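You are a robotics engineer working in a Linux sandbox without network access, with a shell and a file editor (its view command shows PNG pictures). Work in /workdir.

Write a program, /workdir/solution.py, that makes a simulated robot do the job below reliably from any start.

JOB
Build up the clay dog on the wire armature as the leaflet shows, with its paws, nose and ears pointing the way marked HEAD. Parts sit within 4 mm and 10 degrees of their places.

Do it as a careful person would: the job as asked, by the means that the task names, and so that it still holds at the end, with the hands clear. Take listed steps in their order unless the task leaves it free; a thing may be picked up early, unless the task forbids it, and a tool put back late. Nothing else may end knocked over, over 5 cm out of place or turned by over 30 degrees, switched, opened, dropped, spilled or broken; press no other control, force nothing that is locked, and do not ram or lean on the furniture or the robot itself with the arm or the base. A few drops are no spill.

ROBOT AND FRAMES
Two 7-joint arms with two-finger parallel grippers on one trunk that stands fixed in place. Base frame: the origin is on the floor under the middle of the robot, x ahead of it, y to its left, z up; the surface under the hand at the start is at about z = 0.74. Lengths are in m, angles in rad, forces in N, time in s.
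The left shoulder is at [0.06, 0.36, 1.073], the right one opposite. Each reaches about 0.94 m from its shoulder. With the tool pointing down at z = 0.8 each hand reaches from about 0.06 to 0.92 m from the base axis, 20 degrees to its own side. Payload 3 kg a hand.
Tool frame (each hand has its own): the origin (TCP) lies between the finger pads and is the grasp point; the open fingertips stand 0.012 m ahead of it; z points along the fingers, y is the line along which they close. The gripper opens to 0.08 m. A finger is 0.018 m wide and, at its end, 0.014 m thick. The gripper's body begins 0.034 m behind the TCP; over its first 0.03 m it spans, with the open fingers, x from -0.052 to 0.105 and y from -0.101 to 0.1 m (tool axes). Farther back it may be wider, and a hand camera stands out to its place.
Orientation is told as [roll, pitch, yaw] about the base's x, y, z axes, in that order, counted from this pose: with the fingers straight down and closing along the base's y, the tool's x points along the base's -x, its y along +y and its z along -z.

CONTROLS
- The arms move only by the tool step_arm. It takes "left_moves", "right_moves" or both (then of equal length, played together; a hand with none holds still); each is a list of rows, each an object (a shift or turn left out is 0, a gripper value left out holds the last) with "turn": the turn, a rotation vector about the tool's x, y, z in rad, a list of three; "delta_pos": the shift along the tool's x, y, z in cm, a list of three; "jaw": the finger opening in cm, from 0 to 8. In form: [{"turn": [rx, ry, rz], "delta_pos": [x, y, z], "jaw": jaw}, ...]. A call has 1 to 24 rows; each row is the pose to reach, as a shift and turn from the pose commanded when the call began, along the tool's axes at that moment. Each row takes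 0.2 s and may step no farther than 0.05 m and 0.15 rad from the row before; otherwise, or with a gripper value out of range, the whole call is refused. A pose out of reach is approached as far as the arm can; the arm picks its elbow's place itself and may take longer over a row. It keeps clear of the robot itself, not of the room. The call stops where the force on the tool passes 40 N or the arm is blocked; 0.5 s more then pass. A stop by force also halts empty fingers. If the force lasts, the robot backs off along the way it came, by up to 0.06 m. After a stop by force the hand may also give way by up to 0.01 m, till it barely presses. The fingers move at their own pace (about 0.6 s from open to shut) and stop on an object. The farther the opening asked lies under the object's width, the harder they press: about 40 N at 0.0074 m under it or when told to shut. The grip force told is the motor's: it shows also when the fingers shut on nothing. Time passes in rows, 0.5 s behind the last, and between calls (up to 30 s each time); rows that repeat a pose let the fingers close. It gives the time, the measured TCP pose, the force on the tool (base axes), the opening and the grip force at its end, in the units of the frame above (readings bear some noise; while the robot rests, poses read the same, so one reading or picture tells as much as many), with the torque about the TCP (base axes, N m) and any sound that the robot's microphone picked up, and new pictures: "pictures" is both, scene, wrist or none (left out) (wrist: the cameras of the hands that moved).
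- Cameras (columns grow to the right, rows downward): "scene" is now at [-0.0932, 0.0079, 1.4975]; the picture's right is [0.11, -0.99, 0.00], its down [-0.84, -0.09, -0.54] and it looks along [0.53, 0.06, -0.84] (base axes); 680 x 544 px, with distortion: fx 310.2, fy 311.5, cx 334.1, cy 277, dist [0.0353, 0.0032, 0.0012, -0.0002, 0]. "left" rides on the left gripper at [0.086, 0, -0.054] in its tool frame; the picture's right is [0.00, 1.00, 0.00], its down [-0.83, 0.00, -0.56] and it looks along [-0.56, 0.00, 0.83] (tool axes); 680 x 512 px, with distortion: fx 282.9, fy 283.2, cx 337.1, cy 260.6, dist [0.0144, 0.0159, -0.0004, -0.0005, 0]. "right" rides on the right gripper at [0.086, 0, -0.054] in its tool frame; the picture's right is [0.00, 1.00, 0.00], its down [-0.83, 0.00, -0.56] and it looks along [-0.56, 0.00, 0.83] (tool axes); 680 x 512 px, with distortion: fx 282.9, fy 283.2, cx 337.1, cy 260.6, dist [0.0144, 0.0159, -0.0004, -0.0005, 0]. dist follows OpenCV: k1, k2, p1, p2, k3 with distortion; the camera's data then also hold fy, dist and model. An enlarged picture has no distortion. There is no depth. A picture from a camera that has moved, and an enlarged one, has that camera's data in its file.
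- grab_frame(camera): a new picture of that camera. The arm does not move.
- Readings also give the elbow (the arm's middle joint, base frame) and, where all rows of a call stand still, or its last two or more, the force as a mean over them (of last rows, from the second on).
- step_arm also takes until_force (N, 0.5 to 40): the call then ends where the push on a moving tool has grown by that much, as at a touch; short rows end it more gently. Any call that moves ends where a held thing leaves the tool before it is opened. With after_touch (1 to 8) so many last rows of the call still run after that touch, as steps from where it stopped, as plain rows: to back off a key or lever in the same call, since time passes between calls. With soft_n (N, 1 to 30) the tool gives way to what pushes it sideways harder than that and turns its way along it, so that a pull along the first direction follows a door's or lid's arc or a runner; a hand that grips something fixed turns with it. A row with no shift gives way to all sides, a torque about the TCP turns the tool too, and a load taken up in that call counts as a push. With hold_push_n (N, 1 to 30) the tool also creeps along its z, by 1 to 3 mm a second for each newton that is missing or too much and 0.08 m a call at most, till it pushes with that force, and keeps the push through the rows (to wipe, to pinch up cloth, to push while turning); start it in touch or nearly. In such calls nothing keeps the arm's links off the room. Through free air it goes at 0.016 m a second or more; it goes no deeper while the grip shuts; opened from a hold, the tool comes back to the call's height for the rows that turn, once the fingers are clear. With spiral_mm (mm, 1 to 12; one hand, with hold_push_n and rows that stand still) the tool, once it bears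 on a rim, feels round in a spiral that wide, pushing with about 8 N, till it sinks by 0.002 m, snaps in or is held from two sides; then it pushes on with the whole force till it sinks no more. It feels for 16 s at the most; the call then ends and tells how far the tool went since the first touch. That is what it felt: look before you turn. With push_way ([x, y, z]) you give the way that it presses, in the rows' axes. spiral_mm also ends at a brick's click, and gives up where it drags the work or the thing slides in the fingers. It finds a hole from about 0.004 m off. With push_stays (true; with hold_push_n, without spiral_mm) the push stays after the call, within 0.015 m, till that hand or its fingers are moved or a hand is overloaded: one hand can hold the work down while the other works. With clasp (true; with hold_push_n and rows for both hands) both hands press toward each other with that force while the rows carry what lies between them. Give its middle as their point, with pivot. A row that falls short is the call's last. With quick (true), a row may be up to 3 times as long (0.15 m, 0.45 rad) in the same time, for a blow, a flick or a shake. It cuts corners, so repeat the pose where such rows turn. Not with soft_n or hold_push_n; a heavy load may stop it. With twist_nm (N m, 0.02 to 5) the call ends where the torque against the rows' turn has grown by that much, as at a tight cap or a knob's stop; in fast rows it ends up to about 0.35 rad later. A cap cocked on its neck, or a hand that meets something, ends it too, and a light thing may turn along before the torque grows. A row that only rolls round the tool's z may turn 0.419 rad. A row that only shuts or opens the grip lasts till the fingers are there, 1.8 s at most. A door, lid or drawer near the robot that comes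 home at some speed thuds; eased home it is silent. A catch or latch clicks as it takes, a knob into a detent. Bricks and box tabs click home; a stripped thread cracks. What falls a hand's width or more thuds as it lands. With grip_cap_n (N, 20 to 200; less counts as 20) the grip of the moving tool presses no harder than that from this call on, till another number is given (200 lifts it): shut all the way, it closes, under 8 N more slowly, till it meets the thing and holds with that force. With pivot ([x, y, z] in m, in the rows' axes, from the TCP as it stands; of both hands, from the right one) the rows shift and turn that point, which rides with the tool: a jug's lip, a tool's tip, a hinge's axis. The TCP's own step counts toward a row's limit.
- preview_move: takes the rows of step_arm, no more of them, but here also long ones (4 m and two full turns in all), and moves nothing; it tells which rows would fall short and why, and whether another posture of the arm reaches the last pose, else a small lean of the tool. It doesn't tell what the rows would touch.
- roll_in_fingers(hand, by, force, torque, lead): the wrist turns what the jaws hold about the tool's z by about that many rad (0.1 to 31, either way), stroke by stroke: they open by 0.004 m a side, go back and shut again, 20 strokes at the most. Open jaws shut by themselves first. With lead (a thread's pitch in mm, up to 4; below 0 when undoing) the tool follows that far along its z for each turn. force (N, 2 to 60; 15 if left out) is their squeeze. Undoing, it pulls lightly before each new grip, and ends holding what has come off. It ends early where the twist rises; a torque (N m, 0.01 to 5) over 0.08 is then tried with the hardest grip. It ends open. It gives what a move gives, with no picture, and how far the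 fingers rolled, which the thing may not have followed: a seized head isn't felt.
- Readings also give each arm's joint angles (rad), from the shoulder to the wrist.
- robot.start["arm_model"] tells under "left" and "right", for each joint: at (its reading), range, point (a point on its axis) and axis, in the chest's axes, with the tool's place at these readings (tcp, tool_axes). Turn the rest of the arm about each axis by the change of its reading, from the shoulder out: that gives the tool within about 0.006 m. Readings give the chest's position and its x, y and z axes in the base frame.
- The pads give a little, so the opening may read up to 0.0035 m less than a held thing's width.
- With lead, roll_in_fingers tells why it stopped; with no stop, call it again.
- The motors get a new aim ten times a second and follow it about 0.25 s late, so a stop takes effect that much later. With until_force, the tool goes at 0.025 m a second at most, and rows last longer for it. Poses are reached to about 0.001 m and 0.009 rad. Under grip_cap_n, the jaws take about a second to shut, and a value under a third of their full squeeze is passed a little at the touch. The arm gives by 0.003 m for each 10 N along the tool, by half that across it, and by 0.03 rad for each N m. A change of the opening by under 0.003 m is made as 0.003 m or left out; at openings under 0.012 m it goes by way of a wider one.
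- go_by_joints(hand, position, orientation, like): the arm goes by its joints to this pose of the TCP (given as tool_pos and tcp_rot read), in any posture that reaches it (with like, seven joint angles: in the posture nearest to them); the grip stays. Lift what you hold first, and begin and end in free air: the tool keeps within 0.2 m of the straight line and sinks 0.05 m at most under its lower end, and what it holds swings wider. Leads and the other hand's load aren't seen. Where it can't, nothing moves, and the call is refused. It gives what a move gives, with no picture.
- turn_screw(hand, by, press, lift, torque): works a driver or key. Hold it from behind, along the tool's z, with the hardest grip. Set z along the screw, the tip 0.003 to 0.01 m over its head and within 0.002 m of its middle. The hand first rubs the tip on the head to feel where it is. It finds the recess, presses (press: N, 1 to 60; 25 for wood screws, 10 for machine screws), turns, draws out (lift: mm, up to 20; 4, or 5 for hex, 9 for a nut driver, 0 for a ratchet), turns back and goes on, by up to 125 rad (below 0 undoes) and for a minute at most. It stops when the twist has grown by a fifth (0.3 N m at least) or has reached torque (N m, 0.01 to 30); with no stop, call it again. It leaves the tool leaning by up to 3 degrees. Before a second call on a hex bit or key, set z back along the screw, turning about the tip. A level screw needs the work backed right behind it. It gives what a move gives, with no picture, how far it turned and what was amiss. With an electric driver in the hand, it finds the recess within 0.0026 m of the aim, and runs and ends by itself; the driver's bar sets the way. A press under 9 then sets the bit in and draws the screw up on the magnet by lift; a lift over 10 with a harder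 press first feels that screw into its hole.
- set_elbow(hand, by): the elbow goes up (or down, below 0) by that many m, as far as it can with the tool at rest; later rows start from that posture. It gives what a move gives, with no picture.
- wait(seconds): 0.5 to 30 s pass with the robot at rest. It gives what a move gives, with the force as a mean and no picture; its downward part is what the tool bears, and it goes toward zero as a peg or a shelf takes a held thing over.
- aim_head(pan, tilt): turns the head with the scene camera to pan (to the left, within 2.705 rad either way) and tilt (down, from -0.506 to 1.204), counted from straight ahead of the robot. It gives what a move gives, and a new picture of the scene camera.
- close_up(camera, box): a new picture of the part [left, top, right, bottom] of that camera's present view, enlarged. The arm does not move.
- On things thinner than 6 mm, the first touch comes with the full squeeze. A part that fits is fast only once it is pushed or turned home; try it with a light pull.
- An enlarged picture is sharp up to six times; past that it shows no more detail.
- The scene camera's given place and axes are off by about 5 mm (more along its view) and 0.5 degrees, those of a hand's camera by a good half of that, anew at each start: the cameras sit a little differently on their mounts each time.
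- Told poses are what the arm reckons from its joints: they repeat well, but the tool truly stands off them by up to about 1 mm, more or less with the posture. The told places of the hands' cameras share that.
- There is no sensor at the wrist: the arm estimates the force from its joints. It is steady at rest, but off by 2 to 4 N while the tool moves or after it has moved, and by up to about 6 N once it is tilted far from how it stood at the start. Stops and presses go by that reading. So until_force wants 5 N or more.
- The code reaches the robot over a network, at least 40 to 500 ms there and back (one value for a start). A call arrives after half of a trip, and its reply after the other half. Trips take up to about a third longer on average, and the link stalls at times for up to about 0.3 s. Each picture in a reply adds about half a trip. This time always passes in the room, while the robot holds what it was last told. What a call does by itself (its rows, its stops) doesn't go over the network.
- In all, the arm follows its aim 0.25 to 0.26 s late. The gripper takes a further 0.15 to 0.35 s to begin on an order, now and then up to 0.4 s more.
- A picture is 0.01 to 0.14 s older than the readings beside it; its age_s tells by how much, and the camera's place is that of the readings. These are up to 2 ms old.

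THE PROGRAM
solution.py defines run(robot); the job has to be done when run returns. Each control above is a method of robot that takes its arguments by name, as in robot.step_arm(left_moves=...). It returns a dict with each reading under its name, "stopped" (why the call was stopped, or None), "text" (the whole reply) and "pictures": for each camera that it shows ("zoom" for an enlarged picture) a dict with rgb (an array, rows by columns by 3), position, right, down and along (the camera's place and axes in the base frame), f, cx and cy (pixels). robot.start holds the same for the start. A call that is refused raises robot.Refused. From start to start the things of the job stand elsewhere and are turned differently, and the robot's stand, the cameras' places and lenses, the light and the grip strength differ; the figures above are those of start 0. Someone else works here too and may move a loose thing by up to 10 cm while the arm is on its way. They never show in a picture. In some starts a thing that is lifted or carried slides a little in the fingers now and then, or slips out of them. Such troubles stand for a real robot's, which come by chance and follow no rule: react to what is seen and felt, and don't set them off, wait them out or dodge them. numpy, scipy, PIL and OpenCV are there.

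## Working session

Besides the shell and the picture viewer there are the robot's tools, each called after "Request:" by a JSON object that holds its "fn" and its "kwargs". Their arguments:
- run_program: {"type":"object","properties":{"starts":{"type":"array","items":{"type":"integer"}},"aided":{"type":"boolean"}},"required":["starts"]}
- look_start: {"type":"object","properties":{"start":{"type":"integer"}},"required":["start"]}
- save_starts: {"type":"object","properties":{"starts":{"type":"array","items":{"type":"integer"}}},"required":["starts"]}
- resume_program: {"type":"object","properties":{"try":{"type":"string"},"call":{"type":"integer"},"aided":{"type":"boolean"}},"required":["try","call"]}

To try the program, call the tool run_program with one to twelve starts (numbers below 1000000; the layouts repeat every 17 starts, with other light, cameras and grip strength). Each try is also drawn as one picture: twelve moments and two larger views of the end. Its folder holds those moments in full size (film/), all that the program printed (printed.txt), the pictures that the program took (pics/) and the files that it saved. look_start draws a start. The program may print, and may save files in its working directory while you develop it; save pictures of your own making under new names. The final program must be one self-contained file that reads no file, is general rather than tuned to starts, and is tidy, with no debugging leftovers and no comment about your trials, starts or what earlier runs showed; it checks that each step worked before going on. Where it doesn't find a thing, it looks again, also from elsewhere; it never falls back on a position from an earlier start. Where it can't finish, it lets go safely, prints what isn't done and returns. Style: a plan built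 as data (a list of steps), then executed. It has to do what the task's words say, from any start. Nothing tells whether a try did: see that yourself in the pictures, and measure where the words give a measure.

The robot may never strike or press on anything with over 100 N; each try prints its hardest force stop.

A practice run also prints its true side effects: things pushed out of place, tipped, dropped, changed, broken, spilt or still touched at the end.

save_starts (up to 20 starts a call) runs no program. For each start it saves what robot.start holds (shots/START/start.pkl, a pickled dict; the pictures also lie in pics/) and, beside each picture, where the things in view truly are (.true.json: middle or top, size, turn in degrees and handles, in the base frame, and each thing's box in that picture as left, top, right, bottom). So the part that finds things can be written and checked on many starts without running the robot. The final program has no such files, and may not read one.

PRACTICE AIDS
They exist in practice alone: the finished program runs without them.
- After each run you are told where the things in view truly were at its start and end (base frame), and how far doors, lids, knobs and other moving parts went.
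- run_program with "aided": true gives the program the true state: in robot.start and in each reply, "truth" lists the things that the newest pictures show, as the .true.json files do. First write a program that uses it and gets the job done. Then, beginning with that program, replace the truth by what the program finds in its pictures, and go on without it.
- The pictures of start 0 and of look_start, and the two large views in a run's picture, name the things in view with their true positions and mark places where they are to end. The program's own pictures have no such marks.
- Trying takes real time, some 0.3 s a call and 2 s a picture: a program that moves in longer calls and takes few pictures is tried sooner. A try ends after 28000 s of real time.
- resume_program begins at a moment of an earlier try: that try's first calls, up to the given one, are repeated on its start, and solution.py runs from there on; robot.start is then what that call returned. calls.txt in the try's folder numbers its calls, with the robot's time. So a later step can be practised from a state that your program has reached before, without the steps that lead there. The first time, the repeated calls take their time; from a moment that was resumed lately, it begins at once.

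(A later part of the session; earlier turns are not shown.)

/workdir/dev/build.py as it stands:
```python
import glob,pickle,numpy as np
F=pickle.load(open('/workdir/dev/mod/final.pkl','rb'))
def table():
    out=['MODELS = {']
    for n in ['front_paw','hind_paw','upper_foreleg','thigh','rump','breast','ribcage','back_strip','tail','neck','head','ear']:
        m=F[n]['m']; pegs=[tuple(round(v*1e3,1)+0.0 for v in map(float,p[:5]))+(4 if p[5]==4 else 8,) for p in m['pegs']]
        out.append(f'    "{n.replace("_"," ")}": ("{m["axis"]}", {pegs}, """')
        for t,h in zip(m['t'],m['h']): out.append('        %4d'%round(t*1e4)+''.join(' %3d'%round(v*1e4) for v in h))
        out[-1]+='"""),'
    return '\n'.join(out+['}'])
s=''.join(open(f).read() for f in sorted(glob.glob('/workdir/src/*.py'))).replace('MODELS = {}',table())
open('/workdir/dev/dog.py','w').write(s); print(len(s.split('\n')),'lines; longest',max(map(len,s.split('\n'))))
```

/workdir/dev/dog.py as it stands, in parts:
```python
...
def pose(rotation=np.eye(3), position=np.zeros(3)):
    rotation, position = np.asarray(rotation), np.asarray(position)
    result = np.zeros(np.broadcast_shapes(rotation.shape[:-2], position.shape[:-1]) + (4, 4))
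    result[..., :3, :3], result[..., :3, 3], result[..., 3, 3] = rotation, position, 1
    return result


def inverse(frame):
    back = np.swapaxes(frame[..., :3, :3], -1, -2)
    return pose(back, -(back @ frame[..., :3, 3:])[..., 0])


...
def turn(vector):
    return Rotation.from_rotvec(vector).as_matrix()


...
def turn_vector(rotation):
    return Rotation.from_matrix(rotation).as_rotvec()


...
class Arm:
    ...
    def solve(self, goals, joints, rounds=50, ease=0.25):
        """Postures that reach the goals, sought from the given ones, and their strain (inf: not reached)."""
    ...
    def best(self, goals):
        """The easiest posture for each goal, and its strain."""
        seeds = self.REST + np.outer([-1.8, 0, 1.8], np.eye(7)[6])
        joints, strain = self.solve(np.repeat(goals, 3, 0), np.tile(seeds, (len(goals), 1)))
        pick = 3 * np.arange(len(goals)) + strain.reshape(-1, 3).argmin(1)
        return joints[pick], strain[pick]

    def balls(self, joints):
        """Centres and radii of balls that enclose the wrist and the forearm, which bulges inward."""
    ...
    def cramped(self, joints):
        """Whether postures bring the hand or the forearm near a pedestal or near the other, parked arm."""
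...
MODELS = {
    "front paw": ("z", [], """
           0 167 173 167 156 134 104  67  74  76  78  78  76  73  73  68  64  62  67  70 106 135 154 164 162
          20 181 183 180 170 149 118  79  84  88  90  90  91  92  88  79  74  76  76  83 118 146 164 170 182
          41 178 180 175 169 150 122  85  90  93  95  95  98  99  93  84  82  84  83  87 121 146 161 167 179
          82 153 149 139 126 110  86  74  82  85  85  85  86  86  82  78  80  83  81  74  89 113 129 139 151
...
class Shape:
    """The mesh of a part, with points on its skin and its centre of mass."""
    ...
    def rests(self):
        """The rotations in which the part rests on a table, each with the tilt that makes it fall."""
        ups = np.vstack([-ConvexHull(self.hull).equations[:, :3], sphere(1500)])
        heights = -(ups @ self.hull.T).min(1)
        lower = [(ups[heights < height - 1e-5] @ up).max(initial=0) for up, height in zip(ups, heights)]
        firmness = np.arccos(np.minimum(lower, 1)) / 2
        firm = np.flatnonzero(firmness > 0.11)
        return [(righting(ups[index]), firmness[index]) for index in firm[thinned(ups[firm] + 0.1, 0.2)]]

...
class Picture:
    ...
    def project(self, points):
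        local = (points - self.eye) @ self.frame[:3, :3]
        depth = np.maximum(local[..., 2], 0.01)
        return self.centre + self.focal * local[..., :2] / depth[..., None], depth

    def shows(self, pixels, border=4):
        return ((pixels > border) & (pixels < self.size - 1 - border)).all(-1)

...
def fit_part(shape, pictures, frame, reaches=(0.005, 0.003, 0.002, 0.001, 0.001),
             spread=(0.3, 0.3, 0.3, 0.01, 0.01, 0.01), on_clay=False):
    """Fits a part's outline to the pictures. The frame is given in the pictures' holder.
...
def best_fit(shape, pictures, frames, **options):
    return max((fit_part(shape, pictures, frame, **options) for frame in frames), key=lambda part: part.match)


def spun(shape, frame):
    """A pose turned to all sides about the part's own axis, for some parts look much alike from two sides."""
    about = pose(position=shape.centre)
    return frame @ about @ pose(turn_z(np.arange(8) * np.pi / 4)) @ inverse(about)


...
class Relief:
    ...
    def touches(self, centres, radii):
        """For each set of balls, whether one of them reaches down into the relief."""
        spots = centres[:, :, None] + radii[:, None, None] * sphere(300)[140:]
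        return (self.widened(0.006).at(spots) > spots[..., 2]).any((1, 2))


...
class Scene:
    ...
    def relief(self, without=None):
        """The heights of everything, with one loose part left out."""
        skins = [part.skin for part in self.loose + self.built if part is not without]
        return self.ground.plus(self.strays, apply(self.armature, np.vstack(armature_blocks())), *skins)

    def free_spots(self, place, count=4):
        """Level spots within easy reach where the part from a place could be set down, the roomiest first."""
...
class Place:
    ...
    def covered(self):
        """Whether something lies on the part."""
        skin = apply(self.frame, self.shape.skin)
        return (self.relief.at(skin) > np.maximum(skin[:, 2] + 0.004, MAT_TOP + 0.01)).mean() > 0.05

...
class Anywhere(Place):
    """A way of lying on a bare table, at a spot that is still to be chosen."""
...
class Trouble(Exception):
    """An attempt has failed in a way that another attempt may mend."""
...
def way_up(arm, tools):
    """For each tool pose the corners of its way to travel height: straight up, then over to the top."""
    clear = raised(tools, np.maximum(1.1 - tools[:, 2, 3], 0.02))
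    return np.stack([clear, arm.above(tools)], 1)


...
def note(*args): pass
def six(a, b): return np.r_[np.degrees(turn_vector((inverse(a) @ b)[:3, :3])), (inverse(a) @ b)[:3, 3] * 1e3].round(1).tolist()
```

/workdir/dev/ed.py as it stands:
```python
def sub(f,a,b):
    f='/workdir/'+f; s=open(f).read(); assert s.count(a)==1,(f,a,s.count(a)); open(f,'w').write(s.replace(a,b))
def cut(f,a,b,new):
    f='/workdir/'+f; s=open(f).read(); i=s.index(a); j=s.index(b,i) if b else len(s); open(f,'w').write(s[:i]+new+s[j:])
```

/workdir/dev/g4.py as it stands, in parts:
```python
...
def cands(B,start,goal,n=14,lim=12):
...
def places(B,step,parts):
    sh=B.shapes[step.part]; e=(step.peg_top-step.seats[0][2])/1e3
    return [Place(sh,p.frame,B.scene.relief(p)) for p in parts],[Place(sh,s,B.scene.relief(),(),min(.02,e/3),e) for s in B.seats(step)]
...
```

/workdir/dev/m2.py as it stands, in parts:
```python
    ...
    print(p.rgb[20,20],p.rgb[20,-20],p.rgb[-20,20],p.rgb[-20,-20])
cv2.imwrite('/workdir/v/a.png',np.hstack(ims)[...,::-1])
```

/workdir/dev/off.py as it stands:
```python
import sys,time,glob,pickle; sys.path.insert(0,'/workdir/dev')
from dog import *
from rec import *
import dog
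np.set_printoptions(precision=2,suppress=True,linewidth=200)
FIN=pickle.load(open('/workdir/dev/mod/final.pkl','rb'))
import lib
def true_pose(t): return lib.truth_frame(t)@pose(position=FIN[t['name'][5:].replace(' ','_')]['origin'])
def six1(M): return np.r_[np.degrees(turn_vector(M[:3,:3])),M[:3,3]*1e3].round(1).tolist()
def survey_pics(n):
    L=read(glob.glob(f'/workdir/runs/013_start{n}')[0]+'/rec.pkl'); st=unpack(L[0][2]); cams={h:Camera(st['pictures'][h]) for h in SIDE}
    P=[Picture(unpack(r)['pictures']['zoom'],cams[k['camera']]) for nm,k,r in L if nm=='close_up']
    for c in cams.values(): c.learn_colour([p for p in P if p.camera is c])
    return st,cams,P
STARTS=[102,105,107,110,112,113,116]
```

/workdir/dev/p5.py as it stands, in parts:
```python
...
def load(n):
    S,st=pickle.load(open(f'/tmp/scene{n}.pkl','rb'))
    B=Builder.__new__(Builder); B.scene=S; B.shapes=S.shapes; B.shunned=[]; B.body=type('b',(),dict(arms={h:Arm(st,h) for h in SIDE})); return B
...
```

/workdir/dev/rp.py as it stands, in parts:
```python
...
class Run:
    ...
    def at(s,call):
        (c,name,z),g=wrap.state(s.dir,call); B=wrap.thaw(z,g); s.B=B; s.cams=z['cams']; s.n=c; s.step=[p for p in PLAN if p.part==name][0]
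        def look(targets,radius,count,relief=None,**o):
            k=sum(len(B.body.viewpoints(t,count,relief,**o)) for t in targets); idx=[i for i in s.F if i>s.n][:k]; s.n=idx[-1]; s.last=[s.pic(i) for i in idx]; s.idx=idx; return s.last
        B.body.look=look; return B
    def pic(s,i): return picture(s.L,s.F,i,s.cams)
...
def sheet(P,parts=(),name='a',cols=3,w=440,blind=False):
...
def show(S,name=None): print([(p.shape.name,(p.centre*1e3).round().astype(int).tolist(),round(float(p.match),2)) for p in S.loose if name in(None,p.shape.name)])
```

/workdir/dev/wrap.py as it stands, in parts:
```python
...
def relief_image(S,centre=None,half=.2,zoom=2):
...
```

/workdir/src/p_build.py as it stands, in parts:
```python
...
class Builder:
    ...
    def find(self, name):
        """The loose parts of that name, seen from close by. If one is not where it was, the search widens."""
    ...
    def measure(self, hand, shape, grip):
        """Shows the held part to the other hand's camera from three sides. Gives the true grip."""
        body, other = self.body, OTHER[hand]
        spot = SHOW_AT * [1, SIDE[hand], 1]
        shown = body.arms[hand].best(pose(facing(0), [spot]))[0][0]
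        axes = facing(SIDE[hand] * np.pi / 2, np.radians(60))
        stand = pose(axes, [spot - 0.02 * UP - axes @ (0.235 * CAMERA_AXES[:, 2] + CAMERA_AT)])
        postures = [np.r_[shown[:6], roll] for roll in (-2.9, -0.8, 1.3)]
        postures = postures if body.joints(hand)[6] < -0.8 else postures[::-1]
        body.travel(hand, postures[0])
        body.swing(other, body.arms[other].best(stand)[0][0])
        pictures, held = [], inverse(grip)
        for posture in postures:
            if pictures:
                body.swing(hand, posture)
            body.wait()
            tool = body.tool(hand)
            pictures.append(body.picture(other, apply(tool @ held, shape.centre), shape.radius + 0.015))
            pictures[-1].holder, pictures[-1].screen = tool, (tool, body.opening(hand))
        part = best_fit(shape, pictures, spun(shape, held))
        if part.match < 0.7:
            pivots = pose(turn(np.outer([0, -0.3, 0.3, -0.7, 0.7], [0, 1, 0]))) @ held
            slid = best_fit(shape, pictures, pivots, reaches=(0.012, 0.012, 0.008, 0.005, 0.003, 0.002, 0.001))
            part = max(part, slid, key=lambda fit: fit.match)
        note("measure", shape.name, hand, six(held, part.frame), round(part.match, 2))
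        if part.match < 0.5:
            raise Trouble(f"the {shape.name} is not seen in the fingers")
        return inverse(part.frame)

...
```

```bash
cd /workdir/dev; export OMP_NUM_THREADS=1 OPENBLAS_NUM_THREADS=1; python3 - <<'E'
from dog import *
for n in MODELS:
    s=Shape(n); print(n,[(int(np.degrees(np.arccos(R[2,2]))),int(np.degrees(np.arctan2(R[2,1],R[2,0]))),round(float(f),2)) for R,f in s.rests])
E
grep -h -A7 "move.*stage" ../runs/01[3-6]_*/log.txt | grep "move" | sed -E 's/^[0-9]+ [0-9]+s c[0-9]+ move //; s/tilt[^|]*//g' | head -90; cat p5.py p1.py
```

```text
front paw [(100, -179, 0.14), (100, 149, 0.12), (100, -133, 0.12), (98, -120, 0.12), (90, -89, 0.79), (179, 90, 0.23), (0, 0, 0.3), (91, 89, 0.79), (90, 75, 0.12), (91, -59, 0.13), (90, 60, 0.11), (91, -59, 0.14)]
hind paw [(100, 179, 0.21), (99, -150, 0.13), (179, 90, 0.29), (0, 0, 0.23), (90, 89, 0.79), (88, -74, 0.79), (86, 60, 0.13), (78, -14, 0.13)]
upper foreleg [(87, -119, 0.79), (85, 119, 0.79), (179, 90, 0.5), (0, 0, 0.26), (82, -59, 0.52), (84, 71, 0.35)]
thigh [(79, -105, 0.79), (81, 104, 0.79), (179, 90, 0.51), (0, 0, 0.17), (83, 79, 0.22), (84, -70, 0.3), (83, -14, 0.13), (83, 0, 0.12)]
rump [(94, -179, 0.62), (158, -179, 0.22), (94, -104, 0.79), (95, 104, 0.79), (0, 0, 0.79), (91, -74, 0.27), (93, 75, 0.25), (67, 0, 0.46)]
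breast [(91, 104, 0.79), (95, -94, 0.79), (0, 0, 0.79), (100, 89, 0.79), (145, 0, 0.22), (94, 0, 0.73)]
ribcage [(85, 179, 0.65), (96, -90, 0.79), (0, 0, 0.34), (99, 90, 0.79), (68, -75, 0.19), (65, 75, 0.32), (84, 0, 0.35)]
back strip [(174, -84, 0.79), (0, -149, 0.79), (89, 90, 0.12)]
tail [(102, -165, 0.11), (102, 179, 0.13), (102, -150, 0.12), (99, -120, 0.19), (98, 107, 0.16), (96, -88, 0.12), (0, 0, 0.19), (92, -72, 0.12), (89, 66, 0.79), (87, -59, 0.79), (77, -15, 0.12)]
neck [(86, -138, 0.28), (83, 150, 0.14), (91, 123, 0.15), (0, 0, 0.68), (97, -75, 0.79), (95, 78, 0.79), (105, 0, 0.61)]
head [(146, -135, 0.14), (159, 179, 0.42), (149, 139, 0.13), (117, 111, 0.12), (96, -103, 0.7), (59, -105, 0.12), (61, 106, 0.13), (98, 104, 0.72), (95, 101, 0.7), (0, -40, 0.79), (125, 0, 0.4)]
ear [(111, -165, 0.79), (93, 134, 0.12), (105, -119, 0.79), (0, 0, 0.57), (95, -59, 0.51), (97, 60, 0.79), (92, -44, 0.13), (89, -29, 0.12), (95, 45, 0.13), (85, 0, 0.12), (86, 15, 0.13)]
front paw stage 2.6 l w16 | (0.319 0.355) up  0 | (0.496 0.415) up  0 
front paw seat 6.0 r w16 | (0.495 0.416) up  0 | (0.435 0.005) up  0 
ribcage stage 7.3 r w47 | (0.629 -0.293) up  1 | (0.498 0.420) up  0 
ribcage stage 7.0 l w69 | (0.598 -0.164) up112 | (0.482 0.442) up 69 
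ribcage stage 7.2 l w67 | (0.479 0.440) up 81 | (0.377 0.401) up 97 
ribcage stage 5.9 l w60 | (0.375 0.411) up112 | (0.368 0.461) up 85 
ribcage stage 5.5 r w47 | (0.377 0.430) up 85 | (0.450 0.172) up  0 
ribcage stage 5.5 r w47 | (0.377 0.430) up 85 | (0.450 0.172) up  0 
ribcage stage 4.3 l w49 | (0.377 0.430) up 85 | (0.408 0.471) up 85 
ear stage 1.7 l w15 | (0.688 0.200) up  1 | (0.401 -0.105) up  0 
ear stage 5.7 l w15 | (0.688 0.200) up  0 | (0.401 -0.105) up  0 
ear seat 1.7 l w15 | (0.402 -0.106) up  0 | (0.560 0.070) up  0 
front paw stage 1.7 r w16 | (0.384 0.020) up  0 | (0.351 0.059) up  0 
front paw seat 5.2 r w16 | (0.352 0.058) up  0 | (0.485 0.054) up  0 
hind paw stage 2.7 r w15 | (0.293 -0.270) up  0 | (0.364 0.409) up  0 
hind paw seat 5.1 l w25 | (0.364 0.409) up  0 | (0.485 -0.069) up  0 
ribcage stage 7.0 l w61 | (0.392 -0.144) up 66 | (0.347 0.399) up 85 
ribcage seat 7.5 l w46 | (0.334 0.404) up 85 | (0.499 0.001) up  0 
neck stage 6.5 l w38 | (0.389 -0.007) up 95 | (0.357 0.418) up  0 
hind paw stage 1.7 l w15 | (0.438 -0.176) up  0 | (0.394 -0.010) up  0 
hind paw seat 5.3 r w25 | (0.395 -0.009) up  0 | (0.564 -0.119) up  0 
hind paw stage 8.0 l w24 | (0.429 -0.198) up 90 | (0.394 -0.015) up  0 
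hind paw seat 4.1 r w25 | (0.395 -0.015) up  0 | (0.564 -0.119) up  0 
front paw stage 7.0 l w17 | (0.692 0.174) up  0 | (0.396 0.234) up  0 
front paw seat 5.5 r w16 | (0.397 0.233) up  0 | (0.535 0.154) up  0 
hind paw stage 3.2 r w25 | (0.385 -0.263) up 90 | (0.582 -0.425) up 90 
hind paw seat 7.5 r w25 | (0.580 -0.424) up 90 | (0.535 0.031) up  0 
thigh stage 5.6 r w31 | (0.760 -0.146) up180 | (0.396 0.235) up180 
thigh stage 10.9 l w16 | (0.780 -0.141) up179 | (0.390 0.229) up180 
thigh stage 8.8 l w17 | (0.782 -0.149) up179 | (0.379 -0.431) up 83 
hind paw stage 1.3 l w15 | (0.397 -0.179) up  0 | (0.446 0.070) up  0 
hind paw seat 8.0 r w16 | (0.446 0.071) up  0 | (0.614 -0.067) up  0 
hind paw stage 2.2 l w15 | (0.293 -0.270) up  0 | (0.356 0.404) up  0 
hind paw seat 5.3 l w25 | (0.356 0.403) up  0 | (0.485 -0.069) up  0 
ribcage stage 7.4 l w61 | (0.392 -0.144) up 66 | (0.352 0.399) up 85 
ribcage seat 7.7 l w48 | (0.354 0.397) up 85 | (0.500 0.001) up  0 
ear stage 4.7 r w15 | (0.393 0.349) up100 | (0.355 -0.404) up 98 
ear seat 13.0 r w15 | (0.357 -0.404) up100 | (0.491 0.071) up  0 
ear stage 7.8 l w10 | (0.526 0.380) up  1 | (0.356 0.345) up  0 
ear seat 1.3 r w15 | (0.355 0.343) up  1 | (0.512 0.070) up  0 
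hind paw stage 1.0 r w15 | (0.606 -0.345) up  0 | (0.396 -0.284) up  0 
hind paw seat 4.1 r w25 | (0.396 -0.286) up  0 | (0.514 -0.068) up  0 
upper foreleg stage 13.7 l w30 | (0.513 0.394) up 86 | (0.505 0.264) up  0 
upper foreleg seat 3.6 r w31 | (0.615 -0.007) up  0 | (0.485 0.055) up  0 
back strip stage 13.9 r w27 | (0.649 -0.099) up  1 | (0.495 -0.430) up  0 
back strip seat 2.5 r w27 | (0.495 -0.430) up  1 | (0.500 -0.014) up  0 
hind paw stage 1.2 r w15 | (0.632 -0.089) up  0 | (0.359 -0.175) up  0 
hind paw seat 4.2 r w25 | (0.360 -0.176) up  1 | (0.514 -0.069) up  0 
hind paw stage 0.7 l w15 | (0.671 -0.044) up  0 | (0.360 -0.174) up  0 
hind paw seat 6.3 l w25 | (0.360 -0.175) up  0 | (0.485 -0.069) up  0 
ribcage stage 5.9 r w67 | (0.304 -0.377) up 81 | (0.345 -0.175) up  0 
ribcage seat 1.3 l w48 | (0.344 -0.174) up  1 | (0.500 0.001) up  0 
back strip stage 1.9 r w27 | (0.655 -0.346) up  2 | (0.350 0.070) up  0 
back strip seat 1.7 r w27 | (0.350 0.070) up  1 | (0.500 -0.015) up  0 
front paw stage 2.1 l w16 | (0.692 0.175) up  0 | (0.391 0.234) up  0 
front paw seat 4.7 r w16 | (0.391 0.233) up  0 | (0.535 0.155) up  0 
hind paw stage 5.1 r w24 | (0.386 -0.262) up 90 | (0.577 -0.425) up 90 
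hind paw seat 7.4 r w25 | (0.577 -0.423) up 91 | (0.535 0.032) up  0 
thigh stage 6.8 r w38 | (0.760 -0.145) up180 | (0.559 -0.450) up180 
thigh stage 4.9 r w16 | (0.560 -0.449) up180 | (0.559 -0.416) up 90 
thigh stage 4.0 r w53 | (0.544 -0.404) up 86 | (0.563 -0.416) up 82 
thigh stage 6.9 r w40 | (0.563 -0.414) up 82 | (0.564 -0.447) up  0 
thigh seat 4.5 r w41 | (0.565 -0.446) up  0 | (0.564 0.032) up  0 
ribcage stage 7.0 r w61 | (0.411 -0.358) up114 | (0.365 -0.322) up 86 
ribcage seat 5.6 r w46 | (0.364 -0.321) up 85 | (0.549 0.102) up  0 
head stage 4.7 l w38 | (0.490 0.449) up 95 | (0.334 -0.018) up 61 
head stage 3.9 r w30 | (0.344 -0.022) up 95 | (0.552 -0.266) up 95 
head stage 3.8 r w38 | (0.553 -0.265) up 95 | (0.552 -0.266) up 61 
head stage 3.8 r w38 | (0.556 -0.276) up 95 | (0.552 -0.266) up 61 
head stage 3.8 r w38 | (0.555 -0.276) up 95 | (0.552 -0.266) up 61 
head stage 3.8 r w38 | (0.556 -0.275) up 94 | (0.552 -0.266) up 61 
head stage 3.8 r w38 | (0.556 -0.276) up 95 | (0.553 -0.265) up 61 
head stage 3.8 r w38 | (0.555 -0.275) up 95 | (0.553 -0.265) up 61 
head stage 3.8 r w38 | (0.556 -0.274) up 95 | (0.553 -0.265) up 61 
head stage 3.8 r w38 | (0.556 -0.275) up 94 | (0.553 -0.265) up 61 
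head stage 3.8 r w38 | (0.556 -0.274) up 95 | (0.553 -0.264) up 61 
head stage 3.8 r w38 | (0.555 -0.274) up 95 | (0.553 -0.264) up 61 
thigh stage 21.0 r w51 | (0.641 -0.333) up 87 | (0.523 0.173) up 80 
thigh stage 2.8 r w52 | (0.524 0.174) up 79 | (0.553 -0.313) up 80 
thigh seat 8.5 r w38 | (0.554 -0.313) up 79 | (0.664 -0.018) up  0 
front paw stage 1.0 r w16 | (0.412 0.184) up  0 | (0.445 0.071) up  0 
front paw seat 5.6 l w16 | (0.445 0.071) up  0 | (0.615 0.055) up  0 
ear stage 2.3 l w14 | (0.579 0.398) up  1 | (0.470 0.301) up  0 
ear seat 1.7 l w15 | (0.471 0.302) up  0 | (0.612 0.072) up  0 
from off import *
from p2 import why
import p1,wrap
def load(n):
    S,st=pickle.load(open(f'/tmp/scene{n}.pkl','rb'))
    B=Builder.__new__(Builder); B.scene=S; B.shapes=S.shapes; B.shunned=[]; B.body=type('b',(),dict(arms={h:Arm(st,h) for h in SIDE})); return B
def upto(B,name):
    S=B.scene
    for step in PLAN:
        if step.part==name: return step
        for s in B.seats(step): S.built.append(Part(S.shapes[step.part],s))
        S.loose=[p for p in S.loose if p.shape.name!=step.part]
if __name__=='__main__':
    B=load(107); step=upto(B,'thigh'); S=B.scene
    p=[p for p in S.loose if p.shape.name=='thigh' and p.centre[0]>.7][0]
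    a=Place(p.shape,p.frame,S.relief(p)); print(a.covered())
    for R,f in p.shape.rests:
        print('rest',R[2].round(2),round(f,2)); why(B,a,Anywhere(p.shape,R),8)
from off import *
def desc(m):
    out=''
    for pl in (m.start,m.goal):
        R=pl.frame[:3,:3]@m.grip[:3,:3]; c,o,d=pl.judge(m.grip[:3,:3],m.grip[None,:3,3],np.array([m.width]),pl.drop)[:,0]
        out+=' | (%.2f %.2f) up%3.0f tilt%+3.0f roll%+3.0f az%4.0f c%.1f drop%.0f'%(*pl.frame[:2,3],np.degrees(np.arccos(pl.frame[2,2].clip(-1,1))),np.degrees(np.arctan2(R[2,0],-R[2,2])),np.degrees(np.arcsin(R[2,1])),np.degrees(np.arctan2(-R[0,1],R[1,1])),c,d*1e3)
    return '%.1f %s w%.0f'%(m.cost,m.hand[0],m.width*1e3)+out
if __name__=='__main__':
  for n in sys.argv[1:]:
    S,st=pickle.load(open(f'/tmp/scene{n}.pkl','rb')); print(n)
    B=Builder.__new__(Builder); B.scene=S; B.shapes=S.shapes; B.shunned=[]; B.body=type('b',(),dict(arms={h:Arm(st,h) for h in SIDE}))
    for step in PLAN:
      seats=B.seats(step); entry=(step.peg_top-step.seats[0][2])/1e3
      for k in range(8):
        t=time.process_time()
        try: m=B.choose(step,[p for p in S.loose if p.shape.name==step.part])
        except Trouble as e: print(' !!',e,time.process_time()-t); break
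        seated=m.goal.entry>0; t=time.process_time()-t
        if not seated or m.cost>7 or t>12 or k>len(step.seats)-1: print(' %-13s %s %4.1fs'%(m.goal.shape.name,'seat ' if seated else 'STAGE',t),desc(m),flush=True)
        S.loose=[p for p in S.loose if p.frame is not m.start.frame]; (S.built if seated else S.loose).append(Part(m.goal.shape,m.goal.frame))
        if not B.seats(step): break
    print(' cpu',time.process_time())
```

```bash
cd /workdir/dev; export OMP_NUM_THREADS=1 OPENBLAS_NUM_THREADS=1; python3 - <<'E'
from ed import *
sub('c_shape','firm = np.flatnonzero(firmness > 0.11)','firm = np.flatnonzero(firmness > 0.165)')
cut('p_build','        part = best_fit(shape, pictures, spun(shape, held))\n','        return inverse(part.frame)','''        fits = [fit_part(shape, pictures, frame) for frame in spun(shape, held)]
        if max(fit.match for fit in fits) < 0.7:
            pivots = pose(turn(np.outer([0, -0.3, 0.3, -0.7, 0.7], [0, 1, 0]))) @ held
            fits += [fit_part(shape, pictures, frame, reaches=(0.012, 0.012, 0.008, 0.005, 0.003, 0.002, 0.001))
                     for frame in pivots]
        part = max(fits, key=lambda fit: fit.match - 0.06 * np.linalg.norm(turn_vector((grip @ fit.frame)[:3, :3])))
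        note("measure", shape.name, hand, six(held, part.frame), round(part.match, 2))
        if part.match < 0.35:
            raise Trouble(f"the {shape.name} is not seen in the fingers")
''')
E
cat ed.py; grep -n -A16 'fits = \[fit_part' ../src/p_build.py; python3 build.py; cat > d1.py <<'E'
from rp import *
R=Run('140'); B=R.at(1745); parts=B.find('ear'); show(B.scene)
im=wrap.relief_image(B.scene,parts[0].centre,.2,2); cv2.imwrite('/workdir/v/a.png',im)
sheet(R.last,parts,'b')
for t in R.L[0][2]['truth']: print(t['name'],t.get('centre'),t.get('size'),t.get('yaw'))
E
python3 d1.py
```

```text
def sub(f,a,b):
    f='/workdir/'+f; s=open(f).read(); assert s.count(a)==1,(f,a,s.count(a)); open(f,'w').write(s.replace(a,b))
def cut(f,a,b,new):
    f='/workdir/'+f; s=open(f).read(); i=s.index(a); j=s.index(b,i) if b else len(s); open(f,'w').write(s[:i]+new+s[j:])
1833 lines; longest 161
[('ear', [676, 168, 751], 0.93)]
clay front paw [0.363, 0.006, 0.766] [0.028, 0.019, 0.052] -87.0
clay front paw [0.314, 0.028, 0.766] [0.028, 0.019, 0.052] 81.0
clay hind paw [0.671, -0.043, 0.767] [0.035, 0.019, 0.054] -92.0
clay hind paw [0.632, -0.088, 0.767] [0.035, 0.019, 0.054] -71.0
clay upper foreleg [0.618, -0.014, 0.764] [0.031, 0.023, 0.048] -13.0
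clay upper foreleg [0.506, 0.423, 0.764] [0.031, 0.023, 0.048] -117.0
clay thigh [0.488, -0.3, 0.777] [0.042, 0.025, 0.05] 56.0
clay thigh [0.367, -0.075, 0.765] [0.042, 0.025, 0.05] 161.0
clay breast [0.351, 0.091, 0.776] [0.065, 0.053, 0.072] -169.0
clay rump [0.632, -0.271, 0.783] [0.057, 0.052, 0.062] 7.0
clay ribcage [0.35, -0.297, 0.773] [0.07, 0.049, 0.066] 114.0
clay back strip [0.656, -0.345, 0.76] [0.108, 0.027, 0.015] 161.0
clay neck [0.642, 0.223, 0.77] [0.046, 0.034, 0.06] -151.0
clay tail [0.548, -0.278, 0.782] [0.022, 0.017, 0.06] -9.0
clay head [0.624, 0.336, 0.768] [0.07, 0.037, 0.038] 41.0
clay ear [0.424, 0.373, 0.767] [0.015, 0.015, 0.03] -157.0Traceback (most recent call last):
  File "<stdin>", line 2, in <module>
  File "/workdir/dev/ed.py", line 2, in sub
    f='/workdir/'+f; s=open(f).read(); assert s.count(a)==1,(f,a,s.count(a)); open(f,'w').write(s.replace(a,b))
                       ~~~~^^^
FileNotFoundError: [Errno 2] No such file or directory: '/workdir/c_shape'
```

View /workdir/v/a.png

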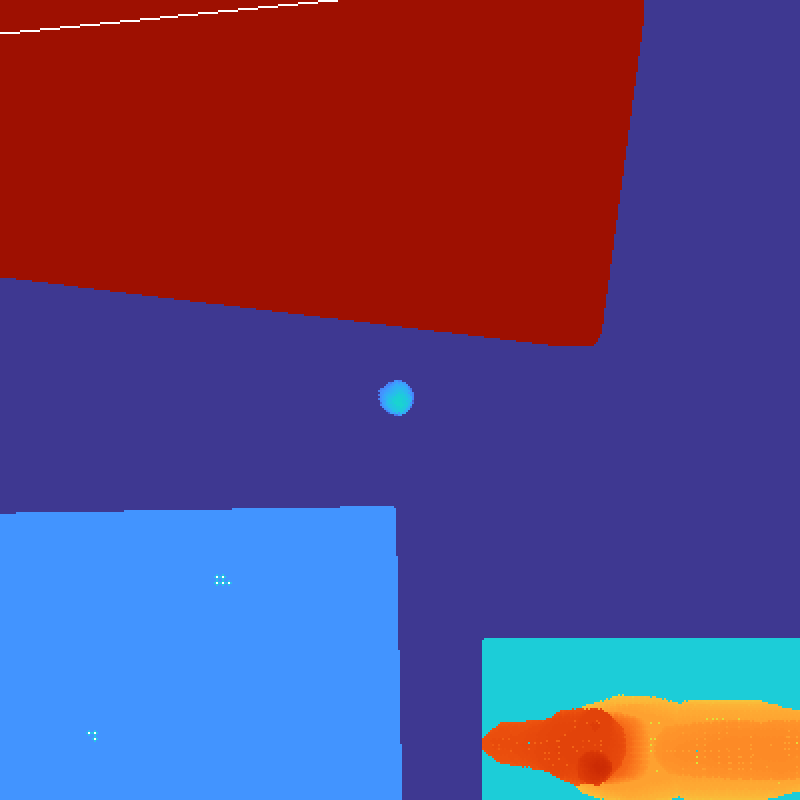

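View /workdir/v/b.png

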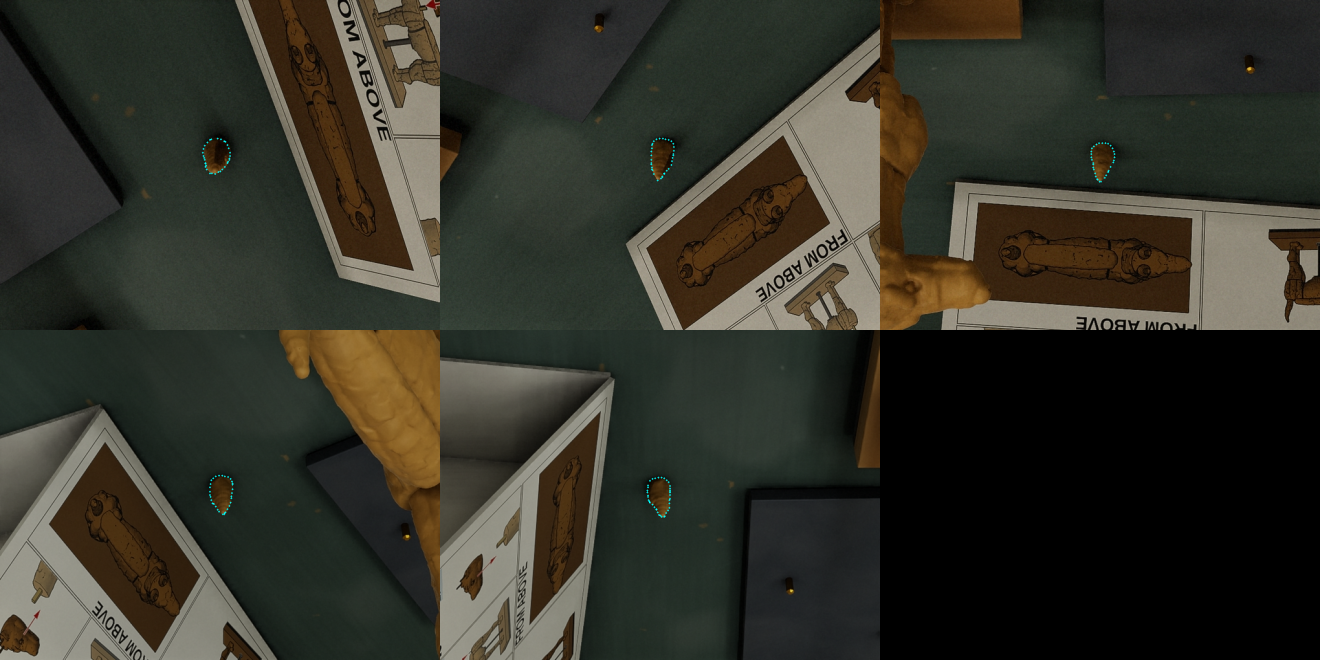

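```bash
cd /workdir/dev; export OMP_NUM_THREADS=1 OPENBLAS_NUM_THREADS=1; sed -i 's#f=./workdir/.+f;#f="/workdir/"+(f if "/" in f or "." in f else "src/"+f+".py");#g' ed.py; python3 - <<'E'
from ed import *
sub('c_shape','firm = np.flatnonzero(firmness > 0.11)','firm = np.flatnonzero(firmness > 0.165)')
cut('p_build','        part = best_fit(shape, pictures, spun(shape, held))\n','        return inverse(part.frame)','''        fits = [fit_part(shape, pictures, frame) for frame in spun(shape, held)]
        if max(fit.match for fit in fits) < 0.7:
            pivots = pose(turn(np.outer([0, -0.3, 0.3, -0.7, 0.7], [0, 1, 0]))) @ held
            fits += [fit_part(shape, pictures, frame, reaches=(0.012, 0.012, 0.008, 0.005, 0.003, 0.002, 0.001))
                     for frame in pivots]
        part = max(fits, key=lambda fit: fit.match - 0.06 * np.linalg.norm(turn_vector((grip @ fit.frame)[:3, :3])))
        note("measure", shape.name, hand, six(held, part.frame), round(part.match, 2))
        if part.match < 0.35:
            raise Trouble(f"the {shape.name} is not seen in the fingers")
''')
E
python3 build.py; cat > d2.py <<'E'
from rp import *
R=Run('140'); B=R.at(1745); idx=sorted(R.F)[:36]; P=[R.pic(i) for i in idx]
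k=[p for p in P if p.shows(p.project(np.array([[.78,.15,.8]]))[0]).all() or p.shows(p.project(np.array([[.85,-.15,.8]]))[0]).all()]
print(len(k)); sheet(k[:20],(),'b',5,320)
E
python3 d2.py
```

```text
1834 lines; longest 161
14
```

View /workdir/v/b.png

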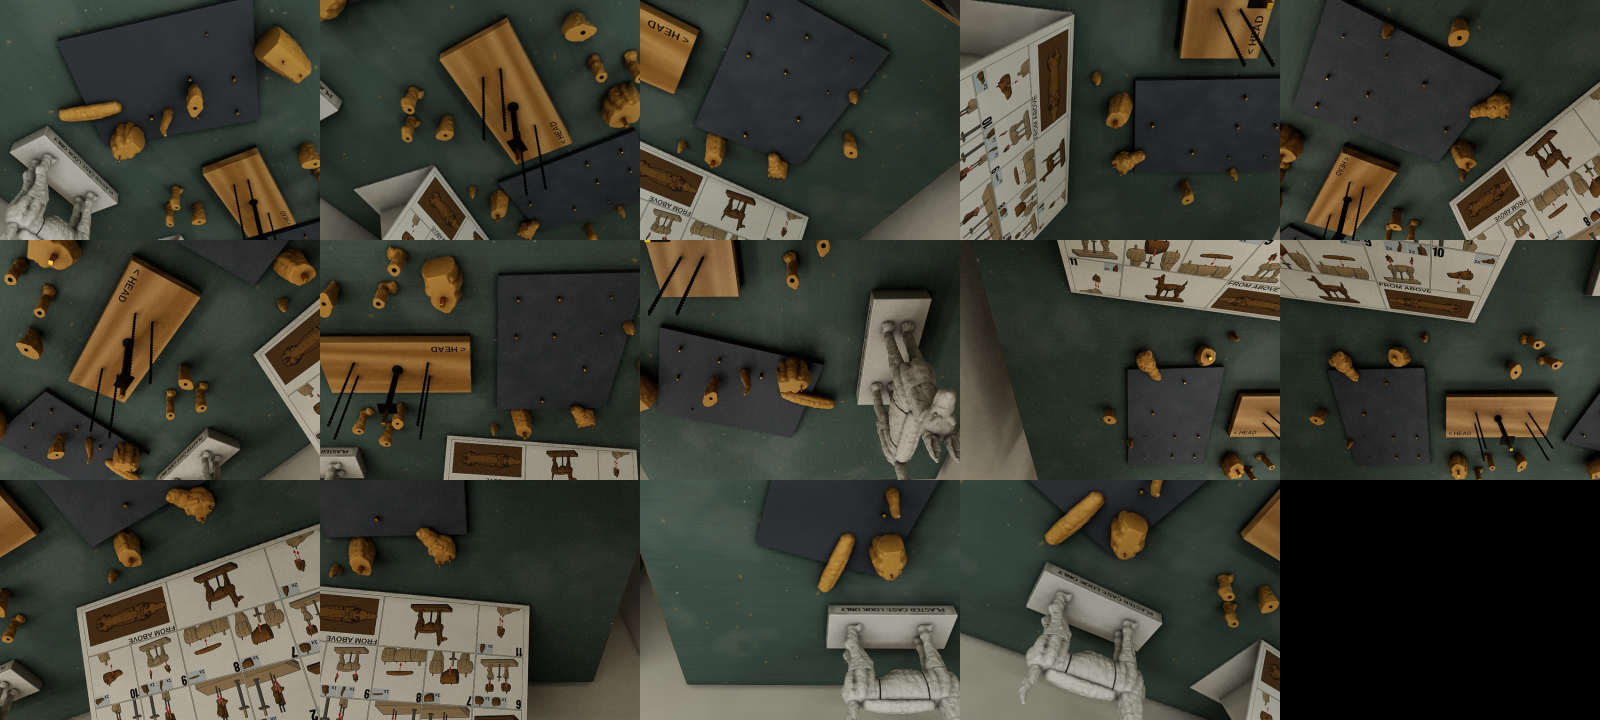

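```bash
cd /workdir/dev; export OMP_NUM_THREADS=1 OPENBLAS_NUM_THREADS=1; cat p2.py | head -30; cat > d3.py <<'E'
from g4 import *
R=Run('140'); B=R.at(1745); S,G=places(B,R.step,B.find('ear')); 
a=Anywhere(S[0].shape,np.eye(3),.01)
cands(B,S[0],a,16,30); print(S[0].covered(), len(B.shunned))
print(B.scene.free_spots(S[0]))
E
python3 d3.py
```

```text
from wrap import *
np.set_printoptions(precision=2)
def why(B,a,b,lean=5):
    arms=B.body.arms; leans=a.awkwardness(TOOL_AXES)+b.awkwardness(TOOL_AXES); c=np.zeros(6); out=[]
    for j in np.flatnonzero(leans<lean):
        P,W,C=contacts(a.shape,j)
        if not len(P): continue
        k=np.argsort(C)[:150]; P,W,C=P[k],W[k],C[k]
        ja,jb=a.judge(TOOL_AXES[j],P,W,0)[0],b.judge(TOOL_AXES[j],P,W,b.drop)[0]; c+=[1,len(P),np.isfinite(ja).sum(),np.isfinite(jb).sum(),np.isfinite(ja+jb).sum(),0]
        if np.isfinite(ja+jb).any():
            q=np.argmin(ja+jb+C); out.append((leans[j]+C[q]+ja[q]+jb[q],j,P[q],W[q],C[q])); c[5]+=1
    print('axes, grips, free pick, free seat, both',c)
    for t,j,P,W,C in sorted(out,key=lambda o:o[0])[:10]:
        g=pose(TOOL_AXES[j],P); s=''
        for arm in arms.values():
            for pl in (a,b):
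                q,st=arm.best((pl.frame@g)[None]); s+=' [%.1f t%d c%d %.1f]'%(st[0],pl.relief.touches(*arm.balls(q))[0],arm.cramped(q)[0],pl.postures(arm,g[None])[1][0])
        print(desc(Move(t,g,W,0,a,b,'-')),'C%.1f'%C,s)
if __name__=='__main__':
    (n,name,z),g=state(sys.argv[1],int(sys.argv[2])); B=thaw(z,g); S=B.scene; step=[s for s in PLAN if s.part==name][0]
    for p in S.loose:
        if p.shape.name==name:
            a=Place(p.shape,p.frame,S.relief(p)); print(name,p.centre,'covered',a.covered())
            for seat in B.seats(step): why(B,a,Place(p.shape,seat,S.relief(),(),min(.02,(step.peg_top-step.seats[0][2])/3e3)))
grip 6.2 lean 0.2 l inf 0.0 r inf 0.0 6.4 l w14 | up  0 tilt-15 roll +0 az  -8 c0.0 drop0 | up  0 tilt-15 roll +0 az -38 c0.0 drop0
grip 6.7 lean 0.2 l inf 0.0 r inf 0.0 6.9 l w13 | up  0 tilt-15 roll +0 az  -0 c0.0 drop0 | up  0 tilt-15 roll +0 az -30 c0.0 drop0
grip 7.6 lean 0.7 l inf 0.0 r inf 0.0 8.2 l w12 | up  0 tilt-30 roll +0 az  -8 c0.0 drop0 | up  0 tilt-30 roll +0 az -38 c0.0 drop0
grip 7.7 lean 0.7 l inf 0.0 r inf 0.0 8.3 l w10 | up  0 tilt-30 roll +0 az  -0 c0.0 drop0 | up  0 tilt-30 roll +0 az -30 c0.0 drop0
grip 8.2 lean 0.7 l inf 0.0 r inf 0.0 8.8 l w12 | up  0 tilt-30 roll +0 az -23 c0.0 drop0 | up  0 tilt-30 roll +0 az -53 c0.0 drop0
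grip 8.4 lean 0.7 l inf 0.0 r inf 0.0 9.1 l w10 | up  0 tilt-30 roll +0 az   7 c0.0 drop0 | up  0 tilt-30 roll +0 az -22 c0.0 drop0
grip 8.4 lean 2.5 l inf 0.0 r inf 0.0 10.9 l w12 | up  0 tilt-30 roll+15 az  -0 c0.0 drop0 | up  0 tilt-30 roll+15 az -30 c0.0 drop0
grip 8.5 lean 0.7 l inf 0.0 r inf 0.0 9.1 l w12 | up  0 tilt-30 roll +0 az -15 c0.0 drop0 | up  0 tilt-30 roll +0 az -45 c0.0 drop0
grip 9.1 lean 2.5 l inf 0.0 r inf 0.0 11.8 l w12 | up  0 tilt+60 roll -0 az-158 c0.0 drop0 | up  0 tilt+60 roll +0 az 172 c0.1 drop1
grip 10.2 lean 2.0 l inf 0.0 r inf 0.0 12.2 l w12 | up  0 tilt-15 roll+15 az -15 c0.0 drop0 | up  0 tilt-15 roll+15 az -45 c0.0 drop0
grip 14.3 lean 2.5 l inf 0.0 r inf 0.0 16.8 l w11 | up  0 tilt-30 roll+15 az -15 c0.0 drop0 | up  0 tilt-30 roll+15 az -45 c0.0 drop0
grip 23.5 lean 2.4 l inf 0.0 r inf 0.0 25.9 l w10 | up  0 tilt-30 roll-15 az  15 c0.0 drop0 | up  0 tilt-30 roll-15 az -15 c0.0 drop0
False 4
[array([ 0.3, -0.2,  0.7]), array([0.4, 0.4, 0.7]), array([0.3, 0. , 0.7]), array([ 0.4, -0.4,  0.7])]
```

```bash
cd /workdir/dev; export OMP_NUM_THREADS=1 OPENBLAS_NUM_THREADS=1; cat > d3.py <<'E'
from g4 import *
np.set_printoptions(precision=3)
R=Run('140'); B=R.at(1745); S,G=places(B,R.step,B.find('ear')); 
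a=Anywhere(S[0].shape,np.eye(3),.01); pl=S[0]
ms=cands(B,pl,a,9,30); arm=B.body.arms['left']
for m in ms:
    T=(pl.frame@m.grip)[None]; q,st=arm.best(T); c,r=arm.balls(q)
    print(st,[int(pl.relief.touches(c[:,[i]],r[[i]])[0]) for i in range(8)],arm.cramped(q),c[0,:4].ravel())
    for g in np.swapaxes(way_up(arm,T),0,1): q2,s=arm.solve(g,q,30,ease=.1); print('   ',s,np.abs(q2-q).max(),arm.cramped(q2)); q=q2
E
python3 d3.py | tail -27
```

```text
[2.766] [0, 0, 0, 1, 1, 0, 0, 0] [False] [0.629 0.174 0.904 0.611 0.176 0.972 0.534 0.205 0.937 0.509 0.134 0.933]
    [0.15] 0.694883579410499 [False]
    [0.143] 0.21989960643846285 [False]
[2.571] [0, 0, 0, 1, 1, 0, 0, 0] [False] [0.627 0.167 0.907 0.609 0.167 0.975 0.534 0.2   0.942 0.507 0.131 0.934]
    [0.198] 0.6906095387414011 [False]
    [0.187] 0.21935539721219166 [False]
[13.024] [0, 0, 0, 1, 1, 0, 0, 0] [False] [0.603 0.177 0.899 0.568 0.181 0.96  0.501 0.202 0.905 0.483 0.129 0.9  ]
    [0.33] 0.6945891408174948 [False]
    [0.195] 0.21815230533140995 [False]
[10.915] [0, 0, 1, 1, 1, 0, 0, 0] [False] [0.6   0.167 0.901 0.566 0.166 0.962 0.499 0.194 0.909 0.479 0.123 0.897]
    [0.479] 0.7050589412973552 [False]
    [0.282] 0.23730920959863838 [False]
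[14.138] [0, 0, 0, 1, 1, 0, 0, 0] [False] [0.606 0.196 0.897 0.574 0.209 0.958 0.504 0.222 0.904 0.486 0.149 0.91 ]
    [0.189] 0.6950399304840336 [False]
    [0.102] 0.22060252657477292 [False]
[8.848] [0, 1, 1, 1, 1, 0, 0, 0] [False] [0.596 0.156 0.898 0.561 0.151 0.959 0.496 0.187 0.91  0.473 0.118 0.891]
    [0.663] 0.7391378256414938 [False]
    [0.386] 0.29981392062333956 [False]
[3.057] [0, 1, 0, 0, 0, 0, 0, 0] [False] [0.602 0.13  0.893 0.567 0.114 0.952 0.57  0.202 0.962 0.505 0.209 0.925]
    [0.71] 0.8008262959257535 [False]
    [0.532] 0.17666391928768077 [False]
[14.48] [0, 0, 0, 1, 1, 0, 0, 0] [False] [0.602 0.187 0.897 0.569 0.196 0.958 0.501 0.212 0.903 0.483 0.139 0.904]
    [0.242] 0.6943919788677239 [False]
    [0.133] 0.22072294572386403 [False]
[4.297] [1, 1, 1, 0, 0, 0, 0, 0] [False] [0.554 0.117 0.842 0.498 0.094 0.877 0.53  0.149 0.939 0.489 0.205 0.91 ]
    [2.278] 0.7661238804113656 [False]
    [1.727] 0.2566929400309501 [False]
```

```bash
cd /workdir; cd dev; export OMP_NUM_THREADS=1 OPENBLAS_NUM_THREADS=1; cat > d4.py <<'E'
from off import *
import json
from PIL import Image
ims=[]
for n in (4,5,1,7):
    f=glob.glob(f'/workdir/shots/{n}/pics/*scene.png')[0]; im=np.array(Image.open(f).convert('RGB')); ims.append(im)
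cv2.imwrite('/workdir/v/a.png',np.vstack([np.hstack(ims[:2]),np.hstack(ims[2:])])[...,::-1])
E
python3 d4.py
```

```text
(no output)
```

View /workdir/v/a.png

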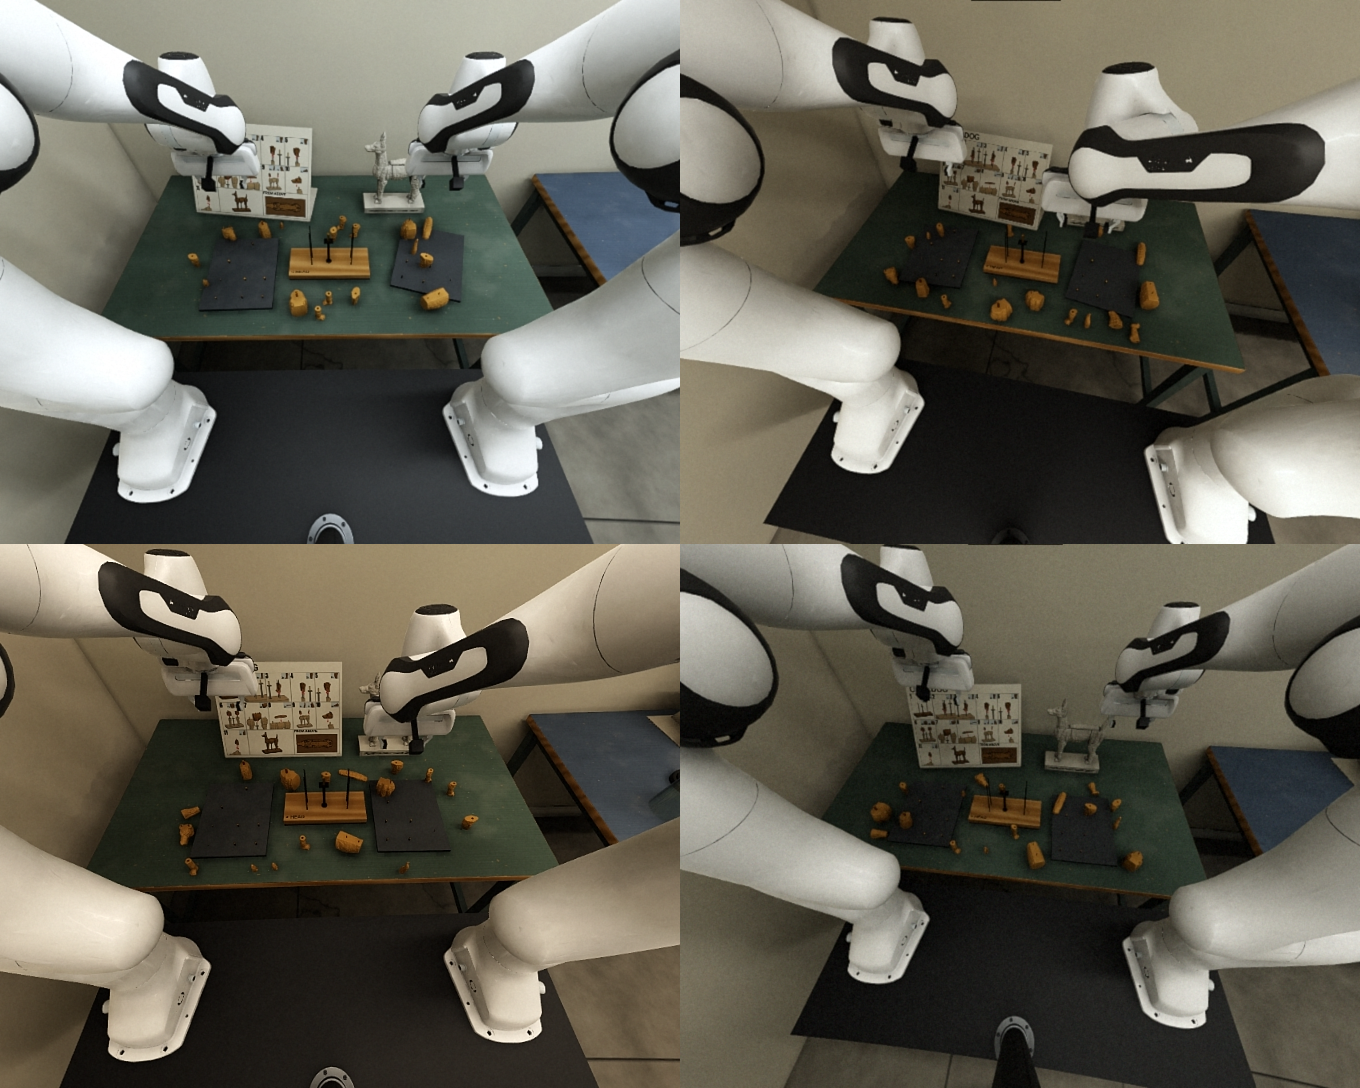

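```bash
cd /workdir/dev; export OMP_NUM_THREADS=1 OPENBLAS_NUM_THREADS=1; cat > d4.py <<'E'
from rp import *
np.set_printoptions(precision=3)
import json
st=pickle.load(open('/workdir/shots/4/start.pkl','rb')); s=st['pictures']['scene']; print({k:v for k,v in s.items() if k!='rgb'})
im=cv2.resize(s['rgb'][100:240,170:450],None,fx=5,fy=5,interpolation=cv2.INTER_CUBIC); cv2.imwrite('/workdir/v/a.png',im[...,::-1])
E
python3 d4.py
```

```text
{'position': array([-0.089, -0.001,  1.502]), 'right': array([-0.01, -1.  ,  0.  ]), 'down': array([-0.812,  0.008, -0.584]), 'along': array([ 0.584, -0.006, -0.812]), 'f': 299.1, 'cx': 334.1, 'cy': 277.0, 'fy': 300.4, 'dist': array([ 0.035,  0.003,  0.001, -0.   ,  0.   ]), 'model': 'radial', 'age_s': 0.039}
```

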